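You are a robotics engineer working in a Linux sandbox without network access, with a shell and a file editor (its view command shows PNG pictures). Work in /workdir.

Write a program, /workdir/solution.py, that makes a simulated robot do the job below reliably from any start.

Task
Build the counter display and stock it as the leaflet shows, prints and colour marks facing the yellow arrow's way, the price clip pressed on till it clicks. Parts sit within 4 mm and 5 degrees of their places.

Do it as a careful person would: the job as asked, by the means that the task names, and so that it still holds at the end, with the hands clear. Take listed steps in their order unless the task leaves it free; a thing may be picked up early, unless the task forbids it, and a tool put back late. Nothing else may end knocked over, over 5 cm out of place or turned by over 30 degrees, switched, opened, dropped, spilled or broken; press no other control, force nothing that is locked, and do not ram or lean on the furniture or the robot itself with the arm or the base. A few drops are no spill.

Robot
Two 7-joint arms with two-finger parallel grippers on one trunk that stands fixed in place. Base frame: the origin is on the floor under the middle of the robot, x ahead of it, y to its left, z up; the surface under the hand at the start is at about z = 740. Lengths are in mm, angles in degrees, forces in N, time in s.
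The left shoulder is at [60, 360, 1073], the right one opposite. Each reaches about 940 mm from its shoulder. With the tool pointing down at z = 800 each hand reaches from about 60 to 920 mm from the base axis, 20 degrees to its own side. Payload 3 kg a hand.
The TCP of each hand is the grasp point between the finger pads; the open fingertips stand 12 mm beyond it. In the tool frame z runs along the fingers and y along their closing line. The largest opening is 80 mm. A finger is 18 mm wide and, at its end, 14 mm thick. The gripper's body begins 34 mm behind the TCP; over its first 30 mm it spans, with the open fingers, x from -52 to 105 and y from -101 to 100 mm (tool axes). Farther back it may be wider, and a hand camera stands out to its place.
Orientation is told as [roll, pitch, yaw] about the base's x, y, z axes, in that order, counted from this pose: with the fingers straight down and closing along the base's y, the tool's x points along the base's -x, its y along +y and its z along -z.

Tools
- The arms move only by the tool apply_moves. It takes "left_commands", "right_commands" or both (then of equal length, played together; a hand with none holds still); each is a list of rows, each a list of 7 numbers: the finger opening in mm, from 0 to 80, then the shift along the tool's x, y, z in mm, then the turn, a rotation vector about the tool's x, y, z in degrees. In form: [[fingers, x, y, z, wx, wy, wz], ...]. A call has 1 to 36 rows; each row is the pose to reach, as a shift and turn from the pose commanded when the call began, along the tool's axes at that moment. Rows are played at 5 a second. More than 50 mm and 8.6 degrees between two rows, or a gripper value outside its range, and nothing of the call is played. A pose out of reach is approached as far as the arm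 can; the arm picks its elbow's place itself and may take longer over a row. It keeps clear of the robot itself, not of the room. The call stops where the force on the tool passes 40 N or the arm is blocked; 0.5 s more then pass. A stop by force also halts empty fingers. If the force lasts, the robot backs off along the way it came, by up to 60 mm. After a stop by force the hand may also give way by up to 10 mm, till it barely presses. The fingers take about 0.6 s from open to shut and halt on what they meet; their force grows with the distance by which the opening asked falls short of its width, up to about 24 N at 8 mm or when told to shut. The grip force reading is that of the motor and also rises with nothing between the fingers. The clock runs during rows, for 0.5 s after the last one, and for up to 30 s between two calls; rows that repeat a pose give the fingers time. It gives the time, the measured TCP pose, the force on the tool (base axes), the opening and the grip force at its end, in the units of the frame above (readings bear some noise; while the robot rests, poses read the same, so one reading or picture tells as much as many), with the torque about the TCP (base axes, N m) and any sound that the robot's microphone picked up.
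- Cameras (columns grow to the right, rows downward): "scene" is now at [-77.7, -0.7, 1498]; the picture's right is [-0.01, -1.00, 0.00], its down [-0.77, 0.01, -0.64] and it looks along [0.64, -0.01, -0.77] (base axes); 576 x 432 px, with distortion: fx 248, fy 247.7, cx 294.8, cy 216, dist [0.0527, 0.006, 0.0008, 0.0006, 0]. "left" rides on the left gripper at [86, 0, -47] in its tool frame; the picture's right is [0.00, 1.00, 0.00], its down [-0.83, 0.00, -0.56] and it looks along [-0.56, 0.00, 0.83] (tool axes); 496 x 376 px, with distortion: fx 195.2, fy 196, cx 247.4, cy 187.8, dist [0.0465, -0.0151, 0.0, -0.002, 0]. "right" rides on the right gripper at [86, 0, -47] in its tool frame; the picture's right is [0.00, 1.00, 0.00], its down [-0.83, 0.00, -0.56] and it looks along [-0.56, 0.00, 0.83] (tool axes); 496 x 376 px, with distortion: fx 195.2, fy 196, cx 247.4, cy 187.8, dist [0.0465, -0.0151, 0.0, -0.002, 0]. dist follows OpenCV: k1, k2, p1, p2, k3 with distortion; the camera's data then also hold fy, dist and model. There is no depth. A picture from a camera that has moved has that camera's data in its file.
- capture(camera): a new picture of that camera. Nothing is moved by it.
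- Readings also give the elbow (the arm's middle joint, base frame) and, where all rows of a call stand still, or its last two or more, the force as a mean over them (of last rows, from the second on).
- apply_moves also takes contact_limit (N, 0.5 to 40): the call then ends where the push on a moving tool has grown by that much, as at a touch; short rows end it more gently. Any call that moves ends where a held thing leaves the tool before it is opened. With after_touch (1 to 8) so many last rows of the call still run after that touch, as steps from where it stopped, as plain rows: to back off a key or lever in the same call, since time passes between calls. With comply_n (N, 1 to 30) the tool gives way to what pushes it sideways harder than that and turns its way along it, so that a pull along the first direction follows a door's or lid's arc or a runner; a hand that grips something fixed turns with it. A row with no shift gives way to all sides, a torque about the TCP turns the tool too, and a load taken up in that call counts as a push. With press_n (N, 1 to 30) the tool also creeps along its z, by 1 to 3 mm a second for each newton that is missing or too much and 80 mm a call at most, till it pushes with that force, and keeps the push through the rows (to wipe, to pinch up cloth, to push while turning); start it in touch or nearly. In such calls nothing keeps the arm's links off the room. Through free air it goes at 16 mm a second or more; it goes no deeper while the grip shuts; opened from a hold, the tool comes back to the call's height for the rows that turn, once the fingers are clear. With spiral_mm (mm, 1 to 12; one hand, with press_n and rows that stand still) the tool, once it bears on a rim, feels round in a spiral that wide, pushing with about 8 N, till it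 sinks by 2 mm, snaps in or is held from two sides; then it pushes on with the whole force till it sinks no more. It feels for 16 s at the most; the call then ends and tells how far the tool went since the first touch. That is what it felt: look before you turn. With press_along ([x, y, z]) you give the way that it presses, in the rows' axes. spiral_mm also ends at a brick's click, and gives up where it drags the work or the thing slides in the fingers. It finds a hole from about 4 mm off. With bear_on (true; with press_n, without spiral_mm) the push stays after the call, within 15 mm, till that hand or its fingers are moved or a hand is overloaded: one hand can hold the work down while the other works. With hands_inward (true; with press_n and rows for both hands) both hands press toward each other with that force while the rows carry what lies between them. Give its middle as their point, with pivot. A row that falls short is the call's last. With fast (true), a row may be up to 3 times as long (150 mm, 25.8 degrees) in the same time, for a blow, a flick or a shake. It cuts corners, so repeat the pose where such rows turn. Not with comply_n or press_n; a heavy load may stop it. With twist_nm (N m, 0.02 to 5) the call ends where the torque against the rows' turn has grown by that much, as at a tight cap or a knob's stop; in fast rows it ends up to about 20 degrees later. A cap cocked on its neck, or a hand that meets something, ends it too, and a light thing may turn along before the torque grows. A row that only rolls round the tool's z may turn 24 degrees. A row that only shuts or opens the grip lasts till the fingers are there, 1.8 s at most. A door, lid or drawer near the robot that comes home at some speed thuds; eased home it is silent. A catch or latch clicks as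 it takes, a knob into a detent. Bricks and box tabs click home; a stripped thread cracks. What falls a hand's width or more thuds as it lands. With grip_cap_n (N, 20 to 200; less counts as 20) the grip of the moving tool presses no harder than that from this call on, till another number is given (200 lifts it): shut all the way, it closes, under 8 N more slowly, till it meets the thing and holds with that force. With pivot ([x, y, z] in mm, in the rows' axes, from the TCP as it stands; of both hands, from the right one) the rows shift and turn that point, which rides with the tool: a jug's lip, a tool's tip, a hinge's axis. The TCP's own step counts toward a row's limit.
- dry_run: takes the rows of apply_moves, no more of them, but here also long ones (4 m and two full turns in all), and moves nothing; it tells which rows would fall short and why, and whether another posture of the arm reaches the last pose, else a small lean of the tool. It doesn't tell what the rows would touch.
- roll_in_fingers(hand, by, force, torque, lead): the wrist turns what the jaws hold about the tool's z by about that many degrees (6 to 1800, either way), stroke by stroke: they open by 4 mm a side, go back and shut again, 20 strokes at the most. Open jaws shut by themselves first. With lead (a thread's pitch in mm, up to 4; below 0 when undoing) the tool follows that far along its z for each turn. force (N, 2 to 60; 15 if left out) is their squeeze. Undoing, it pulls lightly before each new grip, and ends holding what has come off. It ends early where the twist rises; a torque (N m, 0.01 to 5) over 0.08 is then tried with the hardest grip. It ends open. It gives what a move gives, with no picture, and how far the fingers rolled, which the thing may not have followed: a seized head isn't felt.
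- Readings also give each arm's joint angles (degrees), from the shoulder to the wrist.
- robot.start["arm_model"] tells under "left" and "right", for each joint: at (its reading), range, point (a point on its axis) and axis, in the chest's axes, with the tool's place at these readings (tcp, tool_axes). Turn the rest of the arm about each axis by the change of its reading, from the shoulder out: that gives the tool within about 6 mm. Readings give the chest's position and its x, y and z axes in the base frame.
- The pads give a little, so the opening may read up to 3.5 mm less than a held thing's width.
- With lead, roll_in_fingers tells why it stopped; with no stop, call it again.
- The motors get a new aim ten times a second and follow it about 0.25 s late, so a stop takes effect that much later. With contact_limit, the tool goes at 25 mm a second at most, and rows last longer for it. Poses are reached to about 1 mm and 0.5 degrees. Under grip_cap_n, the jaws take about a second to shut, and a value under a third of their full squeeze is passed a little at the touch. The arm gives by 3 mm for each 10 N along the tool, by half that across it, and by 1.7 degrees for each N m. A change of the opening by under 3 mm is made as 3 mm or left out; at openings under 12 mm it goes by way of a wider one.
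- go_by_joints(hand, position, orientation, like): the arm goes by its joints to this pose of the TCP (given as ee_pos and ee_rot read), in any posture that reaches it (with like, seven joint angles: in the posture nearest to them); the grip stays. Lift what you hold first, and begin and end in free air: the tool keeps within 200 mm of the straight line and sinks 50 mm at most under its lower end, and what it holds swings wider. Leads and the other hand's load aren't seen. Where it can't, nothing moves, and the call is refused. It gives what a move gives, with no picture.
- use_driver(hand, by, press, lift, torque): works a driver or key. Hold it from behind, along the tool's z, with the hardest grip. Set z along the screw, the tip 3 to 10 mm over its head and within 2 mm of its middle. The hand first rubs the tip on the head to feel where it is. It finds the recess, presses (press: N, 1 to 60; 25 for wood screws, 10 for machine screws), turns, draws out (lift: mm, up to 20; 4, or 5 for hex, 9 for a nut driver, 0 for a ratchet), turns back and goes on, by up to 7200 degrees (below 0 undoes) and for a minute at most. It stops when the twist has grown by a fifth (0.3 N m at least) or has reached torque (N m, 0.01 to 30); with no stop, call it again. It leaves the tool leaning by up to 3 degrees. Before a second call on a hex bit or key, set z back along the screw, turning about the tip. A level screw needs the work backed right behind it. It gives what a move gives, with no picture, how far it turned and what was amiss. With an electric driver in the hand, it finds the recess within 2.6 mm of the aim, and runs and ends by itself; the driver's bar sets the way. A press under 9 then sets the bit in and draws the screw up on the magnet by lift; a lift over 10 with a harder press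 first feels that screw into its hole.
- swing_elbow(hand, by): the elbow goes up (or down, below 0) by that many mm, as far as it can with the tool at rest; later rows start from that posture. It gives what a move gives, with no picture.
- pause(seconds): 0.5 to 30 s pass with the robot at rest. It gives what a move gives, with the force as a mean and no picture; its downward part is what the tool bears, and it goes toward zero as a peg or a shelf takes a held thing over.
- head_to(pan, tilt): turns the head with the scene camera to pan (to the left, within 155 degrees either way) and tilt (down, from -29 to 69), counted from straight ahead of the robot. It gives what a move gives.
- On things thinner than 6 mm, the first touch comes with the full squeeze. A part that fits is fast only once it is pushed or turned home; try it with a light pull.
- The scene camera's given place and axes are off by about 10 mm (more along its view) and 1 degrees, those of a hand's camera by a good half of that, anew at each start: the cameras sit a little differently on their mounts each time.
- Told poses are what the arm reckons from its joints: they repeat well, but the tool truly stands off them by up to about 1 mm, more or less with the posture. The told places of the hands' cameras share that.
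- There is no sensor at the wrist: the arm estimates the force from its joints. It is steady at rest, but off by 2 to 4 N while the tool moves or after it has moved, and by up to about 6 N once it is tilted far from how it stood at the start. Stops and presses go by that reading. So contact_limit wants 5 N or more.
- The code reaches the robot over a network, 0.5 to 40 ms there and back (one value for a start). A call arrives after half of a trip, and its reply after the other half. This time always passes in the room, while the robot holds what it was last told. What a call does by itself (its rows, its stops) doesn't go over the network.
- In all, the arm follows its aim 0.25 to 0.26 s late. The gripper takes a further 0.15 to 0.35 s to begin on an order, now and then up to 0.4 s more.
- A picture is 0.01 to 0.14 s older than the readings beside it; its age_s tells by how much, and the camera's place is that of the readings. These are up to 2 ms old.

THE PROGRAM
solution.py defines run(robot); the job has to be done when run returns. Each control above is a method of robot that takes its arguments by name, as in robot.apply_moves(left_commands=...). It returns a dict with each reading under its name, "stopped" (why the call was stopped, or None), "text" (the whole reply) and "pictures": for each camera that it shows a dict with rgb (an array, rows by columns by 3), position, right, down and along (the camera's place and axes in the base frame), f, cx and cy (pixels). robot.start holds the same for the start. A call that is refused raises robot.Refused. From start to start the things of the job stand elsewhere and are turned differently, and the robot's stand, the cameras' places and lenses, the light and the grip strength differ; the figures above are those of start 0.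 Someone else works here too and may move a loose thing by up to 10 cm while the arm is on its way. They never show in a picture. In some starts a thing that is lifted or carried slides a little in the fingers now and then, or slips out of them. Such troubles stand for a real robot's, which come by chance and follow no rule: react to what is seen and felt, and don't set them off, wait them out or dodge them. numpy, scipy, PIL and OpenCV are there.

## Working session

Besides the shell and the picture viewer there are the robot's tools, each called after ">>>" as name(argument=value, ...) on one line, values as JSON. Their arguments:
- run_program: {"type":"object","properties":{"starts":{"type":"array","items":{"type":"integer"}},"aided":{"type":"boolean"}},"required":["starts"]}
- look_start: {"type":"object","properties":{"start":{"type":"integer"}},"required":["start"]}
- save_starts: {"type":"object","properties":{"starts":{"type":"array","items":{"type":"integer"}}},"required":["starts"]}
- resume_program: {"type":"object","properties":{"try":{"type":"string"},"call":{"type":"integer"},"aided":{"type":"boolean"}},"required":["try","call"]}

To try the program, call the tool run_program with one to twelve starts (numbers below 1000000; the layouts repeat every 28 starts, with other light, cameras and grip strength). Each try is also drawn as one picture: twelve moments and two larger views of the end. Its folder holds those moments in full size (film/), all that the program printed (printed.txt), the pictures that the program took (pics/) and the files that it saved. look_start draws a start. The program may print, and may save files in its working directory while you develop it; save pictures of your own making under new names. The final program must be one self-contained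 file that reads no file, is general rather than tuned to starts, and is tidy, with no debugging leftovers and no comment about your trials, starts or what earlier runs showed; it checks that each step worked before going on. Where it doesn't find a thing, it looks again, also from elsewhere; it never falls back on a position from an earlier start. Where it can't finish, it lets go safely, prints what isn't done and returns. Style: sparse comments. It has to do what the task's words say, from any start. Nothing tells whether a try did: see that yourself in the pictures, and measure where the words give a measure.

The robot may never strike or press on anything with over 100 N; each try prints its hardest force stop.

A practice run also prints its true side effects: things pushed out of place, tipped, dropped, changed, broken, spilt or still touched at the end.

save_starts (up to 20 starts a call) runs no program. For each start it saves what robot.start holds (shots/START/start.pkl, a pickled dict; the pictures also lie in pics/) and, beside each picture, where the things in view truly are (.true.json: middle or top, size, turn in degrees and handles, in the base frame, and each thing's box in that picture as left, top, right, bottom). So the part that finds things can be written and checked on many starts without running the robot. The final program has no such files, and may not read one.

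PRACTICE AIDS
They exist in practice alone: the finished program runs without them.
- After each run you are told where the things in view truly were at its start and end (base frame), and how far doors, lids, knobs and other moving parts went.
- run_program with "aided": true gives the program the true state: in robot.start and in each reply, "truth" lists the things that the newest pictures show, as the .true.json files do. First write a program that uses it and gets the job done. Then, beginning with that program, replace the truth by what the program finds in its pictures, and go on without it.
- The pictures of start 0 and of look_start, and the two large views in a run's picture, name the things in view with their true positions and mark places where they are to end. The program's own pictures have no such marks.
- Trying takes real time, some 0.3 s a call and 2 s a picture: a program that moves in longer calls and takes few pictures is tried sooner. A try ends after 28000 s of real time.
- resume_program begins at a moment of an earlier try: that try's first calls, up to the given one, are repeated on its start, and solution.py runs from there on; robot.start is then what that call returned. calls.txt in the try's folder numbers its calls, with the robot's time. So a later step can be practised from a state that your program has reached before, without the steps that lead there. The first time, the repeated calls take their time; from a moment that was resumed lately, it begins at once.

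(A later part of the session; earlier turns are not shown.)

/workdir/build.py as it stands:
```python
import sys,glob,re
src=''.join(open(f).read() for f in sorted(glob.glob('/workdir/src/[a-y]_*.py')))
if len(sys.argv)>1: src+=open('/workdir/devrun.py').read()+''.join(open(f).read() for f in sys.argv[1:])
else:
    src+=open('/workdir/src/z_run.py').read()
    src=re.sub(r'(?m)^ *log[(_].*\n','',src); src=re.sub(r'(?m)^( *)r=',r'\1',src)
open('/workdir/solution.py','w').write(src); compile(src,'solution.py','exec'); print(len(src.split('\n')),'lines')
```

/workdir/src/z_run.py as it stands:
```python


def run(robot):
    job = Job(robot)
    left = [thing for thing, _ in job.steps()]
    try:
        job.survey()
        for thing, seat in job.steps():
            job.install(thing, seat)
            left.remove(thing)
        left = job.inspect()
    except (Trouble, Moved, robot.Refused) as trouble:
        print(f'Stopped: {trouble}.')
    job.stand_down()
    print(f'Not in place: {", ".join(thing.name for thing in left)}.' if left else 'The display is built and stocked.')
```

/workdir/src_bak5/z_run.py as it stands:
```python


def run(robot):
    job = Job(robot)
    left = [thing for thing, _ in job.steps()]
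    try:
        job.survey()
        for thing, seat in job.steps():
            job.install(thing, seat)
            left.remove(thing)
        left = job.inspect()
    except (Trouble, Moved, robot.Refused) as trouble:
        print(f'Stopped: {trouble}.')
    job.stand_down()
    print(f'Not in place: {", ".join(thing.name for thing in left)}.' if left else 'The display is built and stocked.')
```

```bash
cd /workdir && cat src/g_survey.py | grep -v "^ *log[(_]"
```

```text
# ---------------------------------------------------------------- knowing where things are

RACKED = {'brace': frame(0, -35), 'header': frame(), 'near wing': frame(0, 35, 0, -90), 'far wing': frame(0, 70, 0, -90),
          'topper': frame(-80, -90, 36)}
IN_RACK = {'brace': (2, 0.5, 0, 1, 0, 0.3), 'header': (2, 0.5, 0, 1, 0, 0.3), 'near wing': (0.5, 2, 0, 0, 1, 0.3),
           'far wing': (0.5, 2, 0, 0, 1, 0.3), 'topper': (2, 0.7, 0.4, 1.5, 1.5, 1), 'clip': (3, 0.5, 0.4, 1.5, 0, 0.4)}
ON_FIN = frame(55, -90, 29.5)
HOLES = [(x, -70) for x in (-99, -33, 33, 99)] + [(x, -128) for x in (-112, -56, 0, 56, 112)]
ANYWHERE = (np.array([520.0, 0.0]), 800.0)
OVERVIEWS = [[(455, 230, 0, 14), (455, -230, 0, 14), (480, 90, 70, -4)],
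             [(480, -90, -70, -4), (540, 330, 0, 5), (540, -330, 0, 5)],
             [(380, 120, 30, -4), (380, -120, -30, -4), (540, 150, 100, 0)]]
Find = collections.namedtuple('Find', 'merit share support pose')


class Part(Thing):
    """A thing with its telling materials, the ways it can lie and the turns that leave its outline alike."""

    def __init__(self, name, shape, keys=(), rests=((0, 0),), twins=()):
        super().__init__(name, shape, None)
        self.keys, self.rests = keys, lying(shape, *rests)
        self.host = self.play = self.merit = None
        self.sure, self.askew, self.reviewed, self.examined = True, False, False, False
        self.usual, self.round = shape, name.endswith('serum')
        self.hollow, self.goods = name.endswith(('tier', 'cream', 'lip balm')), name.endswith(tuple(SIZES))
        self.card = name.endswith(('wing', 'brace', 'header'))
        middle = frame(*shape.middle)
        self.twins = [frame()] + [middle @ turn @ inv(middle) for turn in twins]

    @property
    def bearing(self):
        """The heading of its longest axis that lies about level."""
        return heading(self.pose[:, np.argmax((self.shape.high - self.shape.low) * (abs(self.pose[2, :3]) < 0.7))])

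    def resting(self, pose):
        return any(abs(pose[2, :3] - rest[2, :3]).max() < 0.1 for rest in self.rests)

    def alike(self, pose):
        """The poses with the same outline as this one in which it can rest."""
        poses = [pose @ twin for twin in self.twins]
        return poses if self.askew else list(filter(self.resting, poses)) or [pose]

    def holding(self, contents, keys):
        """This part and the things in it, each given with its pose in it, as one."""
        if not contents:
            return self
        return Part('', joined((self.shape, frame()), *((t.shape, pose) for t, pose in contents.items())), keys)

    def freedom(self, scale=1.0):
        """How it may have moved: within its play where something holds it, else along the top it stands on."""
        if self.host:
            return Free([self], np.multiply(self.play, scale))
        return loosely(self, 2 * scale, 1.5 * scale, self.askew)


def all_parts():
    half, flip = frame(yaw=180), frame(pitch=180)
    quarters = [frame(yaw=yaw) for yaw in (90, 180, 270)]
    flat = ON_SIDES[:2]
    parts = [Part('base', base_shape(), ['yellow'], twins=quarters), Part('rack', rack_shape()), Part('tray', tray_shape()),
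             Part('leaflet', leaflet_shape()), Part('brace', brace_shape(), ['wood'], flat, [flip]),
             Part('header', header_shape(), ['card'], flat, [half, flip, half @ flip]),
             Part('near wing', wing_shape(), ['teal'], ON_SIDES[2:]), Part('far wing', wing_shape(), ['teal'], ON_SIDES[2:]),
             Part('topper', topper_shape(), ['red'], flat, [frame(pitch=pitch) for pitch in (90, 180, 270)]),
             Part('clip', clip_shape(), ['clip', 'price'], flat, [flip])]
    for kind in STEPS:
        parts.append(Part(f'{kind} tier', tier_shape(kind), ['white'], twins=[half]))
        turns = {'cream': [half], 'serum': [], 'lip balm': quarters}[kind]
        twins = turns + [flip] + [flip @ turn for turn in turns]
        rests = [(0, 0)] + ON_SIDES[:1 if kind == 'serum' else 4]
        parts += [Part(f'{colour} {kind}', goods_shape(kind, colour), [colour], rests, twins) for colour in POCKETS]
    return {part.name: part for part in parts}


def grid_of(pose, xs, ys, zs):
    return apply(pose, list(itertools.product(xs, ys, zs)))


class Survey(Cell):
    """Finds the things and keeps track of them."""

    def __init__(self, robot):
        super().__init__(robot)
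        self.part = all_parts()
        self.base, self.rack, self.tray, self.clip = (self.part[name] for name in ('base', 'rack', 'tray', 'clip'))
        self.header, self.brace = self.part['header'], self.part['brace']
        self.wings = [self.part['near wing'], self.part['far wing']]
        self.tiers = [self.part[f'{kind} tier'] for kind in ('cream', 'lip balm', 'serum')]

    def put(self, thing, pose, host=None, play=None):
        thing.pose, thing.host, thing.play = pose, host, play
        thing.askew = thing.examined = False
        if thing not in self.things:
            self.things.append(thing)

    def forget(self, *things):
        self.things = [t for t in self.things if t not in things]

    def with_contents(self, thing):
        return [thing] + [t for t in self.things if t.host is thing]

    def freedoms(self, things, scale=1.0):
        """Each thing may move in its own way, and with what holds it."""
        hosts = {t.host or t for t in things}
        return ([on_table(self.with_contents(host), 2 * scale, scale) for host in self.things if host in hosts]
                + [thing.freedom(scale) for thing in things if thing.host or thing.askew])

    def floor(self, places):
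        """The height of the table, or of a plate on it, at some places."""
        heights = np.full(len(places), TABLE)
        for thing in (self.rack, self.tray, self.base):
            if thing in self.things:
                local = apply(inv(thing.pose), np.c_[places, heights])[:, :2]
                over = (abs(local - thing.shape.centres[0, :2]) < thing.shape.halves[0, :2] + 7).all(1)
                heights[over] = TABLE + 2 * thing.shape.halves[0, 2]
        return heights

    def rate(self, thing, pose, evidence, rough=True):
        """Fits a thing from a guess, and tells how well the pictures bear it out."""
        trial = thing.at(pose)
        views = [e.view for e in evidence if e.view.inside(e.view.project(trial.middle), -40)] or [evidence[0].view]
        near = [t for t in self.things if t is not thing
                and np.linalg.norm(t.middle - trial.middle) < t.shape.radius + thing.shape.radius + 120]
        if rough:
            fit(views, [trial], [loosely(trial, 6, 7, thing.askew)], near, (8, 3), 200)
        support, count = fit(views, [trial], [loosely(trial, 1, 1, thing.askew)], near, (2.5,), 0)[trial]
        gained, area = sum(e.gain(trial) for e in evidence)
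        return Find(max(gained + 14 * (support - 0.2) * count, 0) * support, gained / (area + 20), support, trial.pose)

    def turnings(self, thing, pose, evidence):
        """How well each way round fits a thing in this place, the best first."""
        return sorted((self.rate(thing, p, evidence, False) for p in thing.alike(pose)), key=lambda find: -find.merit)

    def search(self, thing, evidence, where=ANYWHERE, guesses=(), floor=None):
        """The likeliest pose of a thing."""
        floor = floor or self.floor
        poses = [*guesses, *candidates(evidence, thing.shape, thing.keys, thing.rests, floor, *where)]
        finds = [self.rate(thing, pose, evidence) for pose in poses]
        for number, find in enumerate(finds[len(guesses):], len(guesses)):
            trial = thing.at(find.pose)
            sunk = floor(trial.middle[None, :2])[0] - trial.corners[:, 2].min()
            if abs(sunk) > 2:
                ray = trial.middle - evidence[0].eye
                finds[number] = max(find._replace(merit=0.8 * find.merit), self.rate(
                    thing, shifted(find.pose, ray * sunk / min(ray[2], -30)), evidence), key=lambda find: find.merit)
        finds.sort(key=lambda find: -find.merit)
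        finds = [turned for find in finds[:2] for turned in self.turnings(thing, find.pose, evidence)]
        return max(finds, key=lambda find: find.merit, default=Find(0, 0, 0, None))

    def weigh(self, thing, find):
        """A find counts for less as it floats or is sunk in something; only upright goods stand in holes."""
        gap = gap_between(blocks_of([thing.at(find.pose)]), self.obstacles(thing))
        in_hole = thing.goods and find.pose[2, 2] > 0.99 and -14 < gap < 0
        return find if in_hole else find._replace(merit=find.merit * np.clip(1.12 - abs(gap) / 18, 0, 1))

    def search_tumbled(self, thing, evidence, where, guesses):
        """The likeliest pose of a thing that may lie in any way, as long as it rests on something."""
        def weighed(finds):
            return sorted((self.weigh(thing, find) for find in finds), key=lambda find: -find.merit)

        thing.askew = True
        poses = [*guesses, *candidates(evidence, thing.shape, thing.keys, thing.rests, self.floor, *where, True)]
        finds = weighed([self.rate(thing, pose, evidence) for pose in poses])
        finds = weighed([self.rate(thing, pose, evidence) for find in finds[:2] for pose in thing.alike(find.pose)])
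        return max(finds, key=lambda find: find.merit, default=Find(0, 0, 0, None))

    def find(self, thing, evidence, where=ANYWHERE, guesses=(), fallen=False):
        """Finds a thing in some views. One that may have fallen is taken to lie askew if that fits plainly better."""
        thing.askew = False
        found = flat = self.search(thing, evidence, where, () if fallen else guesses)
        if fallen:
            flat = self.weigh(thing, flat) if flat.merit else flat
            tumbled = self.search_tumbled(thing, evidence, where, guesses)
            found = tumbled if tumbled.merit > 1.2 * flat.merit else flat
        share = max(found.share, 0.21) if thing in self.wings else found.share
        if found.support < 0.3 or found.support + share < 0.55 or found.merit < 150:
            return False
        self.put(thing, found.pose)
        thing.askew, thing.merit = found is not flat, found.merit
        self.turn_right(thing, evidence)
        for e in evidence:
            e.gain(thing, keep=True)
        return True

    def tell_apart(self, tiers, views):
        """Tiers differ only by their pockets: gives each of their places to the kind that fits it best."""
        places = [tier.pose for tier in tiers]
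        self.forget(*tiers)
        best = {}
        for i, place in enumerate(places):
            evidence = self.evidence(views, place[:3, 3], 2)
            best.update({(tier, i): self.turnings(tier, place, evidence)[0] for tier in tiers})
        order = max(itertools.permutations(range(len(tiers))),
                    key=lambda order: sum(best[pair].merit for pair in zip(tiers, order)))
        for pair in zip(tiers, order):
            self.put(pair[0], best[pair].pose)
            pair[0].sure = True

    def find_furniture(self, views):
        """The table, the base, the racks and the leaflet, roughly."""
        self.things, self.table = [], table_outline(views)
        for view in views:
            view.table = self.table
        tiers = {tier: frame(0, 66 * i) for i, tier in enumerate(self.tiers)}
        cards = {self.part[name]: pose for name, pose in RACKED.items()}
        for thing, contents, keys in ((self.tray, tiers, ['wood']), (self.base, {}, []),
                                      (self.rack, cards, ['red', 'plate', 'teal', 'wood'])):
            whole = thing.holding(contents, keys)
            best = max((self.search(whole, [Evidence(view, self.things)], floor=lambda xy: np.full(len(xy), TABLE))
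                        for view in views), key=lambda find: find.merit)
            if best.support < 0.28 or best.merit < 900:
                return False
            self.put(thing, best.pose)
            for part, pose in contents.items():
                self.put(part, thing.pose @ pose, *((thing, IN_RACK[part.name]) if thing is self.rack else ()))
        self.bench.pose = frame(*self.tray.pose[:2, 3] - [228, 0], TABLE)
        self.table = ConvexHull(np.maximum(self.table.points, [self.tray.pose[0, 3] - 208, -np.inf]))
        for view in views:
            view.table = self.table
        self.find_leaflet(views)
        return True

    def find_leaflet(self, views):
        """Its foot is a long line that faces the robot, with paper behind it and none before it or past its ends."""
        leaflet = self.part['leaflet']
        along = np.linspace(-200, 200, 13)
        paper = [(x, y, 5 + 1.684 * y) for x in along for y in (5, 40)]
        bare = [(x, -12, 0) for x in along] + [(x, y, 5 + 1.684 * y) for x in (-228, 228) for y in (5, 20, 40)]
        weights = np.r_[np.full(len(paper), 1 / len(paper)), np.full(len(bare), -1 / len(bare))]
        places = np.mgrid[500:1100:8, -700:700:16, TABLE:TABLE + 1].reshape(3, -1).T
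        found = []
        for view in views:
            evidence = Evidence(view, self.things)
            pale = agreement(evidence.seen, logarithm(0.8 * PALETTE[MATERIAL['paper']])) * (evidence.known < 0.4)
            pale = np.where(evidence.depth > 0, pale, 0.3)
            for yaw in range(-129, -50, 3):
                pixels = view.project(places[:, None] + apply(frame(yaw=yaw), paper + bare))
                scores = np.where(view.inside(pixels), pale[evidence.cells(pixels)], 0.3) @ weights
                found.append((scores.max(), view, frame(*places[scores.argmax()], yaw)))
        _, view, pose = max(found, key=lambda f: f[0])
        self.put(leaflet, pose @ frame(0, 0, 5, roll=-30.7))
        r=fit([view], [leaflet], [on_table([leaflet], 8, 2, pose[:3, 3])], self.things)

    def locate(self, view):
        """Fits a view to the base from several guesses, as a base that is off along its walls still fits them."""
        base, start, finds = self.base, view.pose, []
        for shift in ((0, 0), (18, 0), (-18, 0), (0, 18), (0, -18)):
            view.pose = shifted(start, base.pose[:3, :2] @ shift)
            support, _ = fit([view], [base], [Free([view], [7, 7, 9, 0.7, 0.7, 0.7])], self.things, (18, 7, 3), 1500)[base]
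            finds.append((support + crosswise([view], [base], self.things), view.pose))
        view.pose = max(finds, key=lambda find: find[0])[1]

    def mount_roughly(self, arm, views):
        """Finds how a hand's camera sits on its mount, from views of the base at different turns of the wrist."""
        base = self.base
        self.turn_right(base, [Evidence(view, [t for t in self.things if t is not base]) for view in views])
        start = base.pose
        for view in views:
            self.locate(view)

        def misses(values):
            about = start @ frame(values[6], values[7], 0, values[8]) @ inv(start)
            errors = [untwist(inv(view.told @ twist(values[:6])) @ about @ view.pose) for view in views]
            return np.r_[(np.array(errors) * [1, 1, 1, 4, 4, 4]).ravel(),
                         values * [0.1, 0.1, 0.1, 1.5, 1.5, 1.5, 0.1, 0.1, 0.2]]

        values = least_squares(misses, np.zeros(9), loss='soft_l1').x
        base.pose = start @ frame(values[6], values[7], 0, values[8])
        arm.mount = twist(values[:6])
        self.remount(views)

    def remount(self, views):
        for view in views:
            view.pose = view.told @ (self.left if view.camera == 'left' else self.right).mount

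    def mount_finely(self, views):
        """Fits both cameras' mounts and the larger things together. Gives how well the base and the rack fit."""
        things = [t for t in self.things if t.name != 'leaflet']
        for thing in (self.rack, self.tray):
            group = self.with_contents(thing)
            fit(views, group, [on_table(group, 7, 1.5)], self.things, (12, 4))
        for _ in range(5):
            mounts = [Free([v for v in views if v.camera == arm.name], [2, 2, 2, 0.5, 0.5, 0.5]) for arm in self.arms]
            wobbles = [Free([view], [0.25, 0.25, 0.25, 0.04, 0.04, 0.04]) for view in views]
            self.remount(views)
            supports = fit(views, things, mounts + wobbles + self.freedoms(things), self.things, (4, 3, 2.5), 0)
            for arm, free in zip(self.arms, mounts):
                arm.mount = arm.mount @ twist(free.value)
            if max(abs(free.value).max() for free in mounts) < 0.5:
                break
        return min(supports[self.base][0], supports[self.rack][0])

    def find_tiers(self, views):
        guesses = [tier.pose for tier in self.tiers]
        self.forget(*self.tiers)
        evidence = self.evidence(views, self.tray.middle)
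        return [tier for tier in self.tiers if self.find(tier, evidence, guesses=guesses)]

    def find_clip(self, views):
        """It hangs on the rack's fin or lies near by, where it may lean on something."""
        clip, on_fin = self.clip, self.rack.pose @ ON_FIN
        if not self.find(clip, self.evidence(views, on_fin[:3, 3]), (self.rack.middle, 350), [on_fin]):
            return
        if clip.pose[2, 2] > 0.9:
            self.put(clip, clip.pose, self.rack, IN_RACK['clip'])
        else:
            self.forget(clip)
            self.find(clip, self.evidence(views, clip.middle), (clip.middle, 100), self.landings(clip), True)

    def find_goods(self, views):
        evidence = self.evidence(views, apply(self.tray.pose, [70, -100, 40]))
        goods = [self.part[f'{colour} {kind}'] for kind in ('cream', 'serum', 'lip balm') for colour in POCKETS]
        for thing in goods * 2:
            if thing not in self.things:
                holes = [thing.at(self.tray.pose @ frame(x, y)) for x, y in HOLES]
                hole = max(holes, key=lambda trial: sum(e.gain(trial)[0] for e in evidence))
                self.find(thing, evidence, guesses=[hole.pose])

    def evidence(self, views, place, count=3):
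        """What the views that best show a place have to tell."""
        def remoteness(view):
            pixel = view.project(place)
            return np.linalg.norm(view.pose[:3, 3] - place) + np.linalg.norm(pixel - view.centre)

        return [Evidence(view, self.things) for view in sorted(views, key=remoteness)[:count]]

    def turn_right(self, thing, evidence):
        """Turns a thing the way round that fits best, and notes whether that is beyond doubt."""
        gains = sorted(((sum(e.gain(thing.at(pose))[0] for e in evidence), pose) for pose in thing.alike(thing.pose)),
                       key=lambda option: -option[0])
        thing.pose = gains[0][1]
        thing.sure = len(gains) < 2 or gains[0][0] - gains[1][0] > 30 + 0.01 * gains[0][0]

    def examine(self, thing, earlier=()):
        """Looks closely at a loose thing, from more sides till it is plain which way round it lies."""
        arm = self.free_arm(thing.middle)
        along = thing.bearing + 180 * (abs(wrap(thing.bearing - heading(thing.middle - arm.shoulder))) > 90)
        views, askew = [], thing.askew
        for turn in (0, 180, 90, -90):
            views.append(self.look(arm, thing.corners, 110 + thing.shape.radius, dip=45,
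                                   azimuth=along + turn + 55 * (thing.name in RACKED)))
            if askew and len(views) < 2:
                continue
            self.forget(thing)
            evidence = [Evidence(view, self.things) for view in [*views, *earlier]]
            if not self.find(thing, evidence, (thing.middle, 130), [thing.pose], askew or bool(earlier)):
                raise Moved(thing, 'is not where it was')
            if thing.sure:
                break
        thing.sure = thing.examined = True

    def free_arm(self, place):
        arm = self.left if place[1] > 0 else self.right
        return self.other(arm) if arm.held else arm

    def review(self, thing):
        """Two close views of the faces of a thing that stands upright."""
        arm = self.free_arm(thing.middle)
        ahead = heading(thing.pose[:, (thing.shape.high - thing.shape.low)[:2].argmin()])
        return [self.look(arm, thing.corners, 130 + thing.shape.radius, azimuth=ahead + turn, dip=40, either=True)
                for turn in (-30, 30)]

    def still_there(self, thing):
        """Whether a second look shows a thing in what holds it, or the base where it was."""
        things, views = [thing, thing.host] if thing.host else self.with_contents(thing), self.review(thing)
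        support, _ = fit(views, things, self.freedoms([thing], 1.5), self.things, (8, 3))[thing]
        thing.reviewed = support > 0.35 if thing.host else crosswise(views, things, self.things) > 0.3
        return thing.reviewed

    def check_base(self, views):
        """A base that was moved along its walls still fits them, so its edges have to fit both ways."""
        display = [t.at(t.pose) for t in self.with_contents(self.base)]
        others = [t for t in self.things if self.base not in (t, t.host)]
        if not self.base.reviewed and crosswise(views, display, others) < 0.17:
            fit(views, display, [on_table(display, 1, 0.5)], others, (5, 3))
            if crosswise(views, display, others) < 0.2:
                raise Moved(self.base, 'is not where it was')

    def scan(self, place, height):
        """Two views of the table around a place, from above whatever of this height may be there."""
        arm, views, area = self.free_arm(place), [], frame(*place, TABLE)
        unknown = Thing('unknown', Shape([box(-150, 150, -150, 150, 0, height, 'white')]), area)
        for turn in (-45, 45):
            try:
                views.append(self.look(arm, grid_of(area, (-120, 0, 120), (-120, 0, 120), [20]), 260, dip=68,
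                                       azimuth=heading(place - arm.shoulder[:2]) + turn, keep_off=[unknown]))
            except Trouble:
                continue
        return views

    def landings(self, thing):
        """How a thing may stand after a fall straight down: on or in what lies under it, upright or leaning."""
        foot = frame(*thing.middle[:2], thing.corners[:, 2].min(), thing.bearing)
        floor = at_height(foot, self.floor(thing.middle[None, :2])[0])
        return [raised(floor, lift) @ frame(roll=lean) @ inv(foot) @ thing.pose
                for lift in (0, 16, 36) for lean in (0, 5, -5, 12, -12, 24, -24)]

    def look_for(self, thing):
        """Searches around where a thing was last seen, then all over the table. A faint likeness is tried last."""
        if (thing.host or thing is self.base) and thing in self.things and self.still_there(thing):
            return
        places, guesses = ([], []) if thing.pose is None else ([thing.middle[:2]], self.landings(thing))
        rest = [self.tray.pose[:2, 3] + shift for shift in itertools.product((-60, 200), range(-250, 751, 250))]
        places += sorted(rest, key=lambda place: np.linalg.norm(place - (places or rest)[0]))
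        contents = {t: inv(thing.pose) @ t.pose for t in self.things if t.host is thing}
        whole = thing.holding(contents, ['yellow', 'teal'])
        self.forget(thing)
        finds = []
        for count, place in enumerate(places, 1):
            views = self.scan(place, max(110, whole.shape.high[2] + 5))
            fallen = thing is not self.base and len(views) > 1
            self.forget(*contents)
            evidence = [Evidence(view, self.things) for view in views]
            if views and self.find(whole, evidence, (place, 230), guesses * (fallen and count < 4), fallen):
                finds.append((whole.merit, whole.pose, whole.askew, views))
                finds.sort(key=lambda find: find[0])
                self.forget(whole)
            self.things += contents
            while finds and (finds[-1][0] > 700 or count in (4, len(places))):
                _, pose, askew, views = finds.pop()
                self.put(thing, pose)
                thing.askew = askew
                for t, within_it in contents.items():
                    self.put(t, pose @ within_it, thing, t.play)
                try:
                    return None if thing is self.base and whole.sure else self.examine(thing, views)
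                except (Moved, Trouble):
                    self.forget(thing)
        raise Trouble(f'the {thing.name} is not to be seen')

    def overview(self):
        """Views from high above, as many as it takes to find the furniture."""
        views = []
        for places in OVERVIEWS:
            for x, y, yaw, pitch in places:
                arm = self.left if y > 0 else self.right
                self.travel(arm, tool(x, y, 1120, yaw, pitch))
                views.append(self.picture(arm))
            if self.find_furniture(views):
                return views
        raise Trouble('the base, the rack or the tray is not to be seen')

    def close_views(self, swing):
        """Views of the base from all round, of the rack and of the tray, from above any goods that may be there."""
        views, unknown = [], Part('goods', Shape([box(-150, 330, -260, 170, 0, 95, 'white')]))
        for arm in self.arms:
            self.put(unknown, self.tray.pose)
            ahead = heading(self.base.middle - arm.shoulder) + swing
            near = [self.look(arm, grid_of(self.base.pose, (-110, 0, 110), (-100, 0, 100), [38]), 230,
                              azimuth=ahead + turn * arm.side, dip=dip) for turn, dip in ((60, 62), (-30, 75), (-120, 62))]
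            views += near
            if arm is self.left:
                cards = np.vstack([grid_of(self.rack.pose, (-120, 0, 120), [y], [z])
                                   for y, z in ((-170, 0), (-125, 1), (-60, 1), (-35, 56), (0, 100))])
                views += [self.look(arm, cards, 230, azimuth=heading(self.rack.pose[:, 0]) + turn, dip=dip)
                          for turn, dip in ((60, 55), (0, 75))]
            else:
                for xs, ys, azimuth, dip in (((-120, 120), (0, 132), 0, 75), ((-120, 250), (-200, 0), 0, 70),
                                             ((0, 250), (-200, 100), 80, 60)):
                    views.append(self.look(arm, grid_of(self.tray.pose, xs, ys, [100]), 220, azimuth=azimuth, dip=dip))
            self.forget(unknown)
            self.mount_roughly(arm, near)
        return views

    def survey(self):
        """Finds all things; it begins again where the views do not agree with each other."""
        for arm in self.arms:
            self.move(arm, at_height(arm.aim, max(arm.aim[2, 3], 1125)))
        for swing, least in ((0, 0.42), (20, 0.38), (-20, 0.3)):
            self.overviews = self.overview()
            views = self.overviews + self.close_views(swing)
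            self.remount(views)
            tiers = self.find_tiers(views)
            if self.mount_finely(views) > least:
                self.tell_apart(tiers, views)
                self.find_clip(views)
                self.find_goods(views)
                return
        raise Trouble('the views do not agree with each other')
```

```bash
cd /workdir && python build.py && python lint.py && grep -n "log(\|open(\|pickle\|import os\|truth" solution.py; awk 'length>125' solution.py | wc -l; cp solution.py final_try3.py; rm -rf src_bak6; cp -r src src_bak6
```

```text
2730 lines
attrs never read set()
[]
471:        tint = np.log(seen / table)
598:    ratio = np.log((np.maximum(seen, 0) + 15) / (np.maximum(expected, 0) + 15))
766:    return np.log(np.maximum(colours, 0) + 15).astype(np.float32)
0
```

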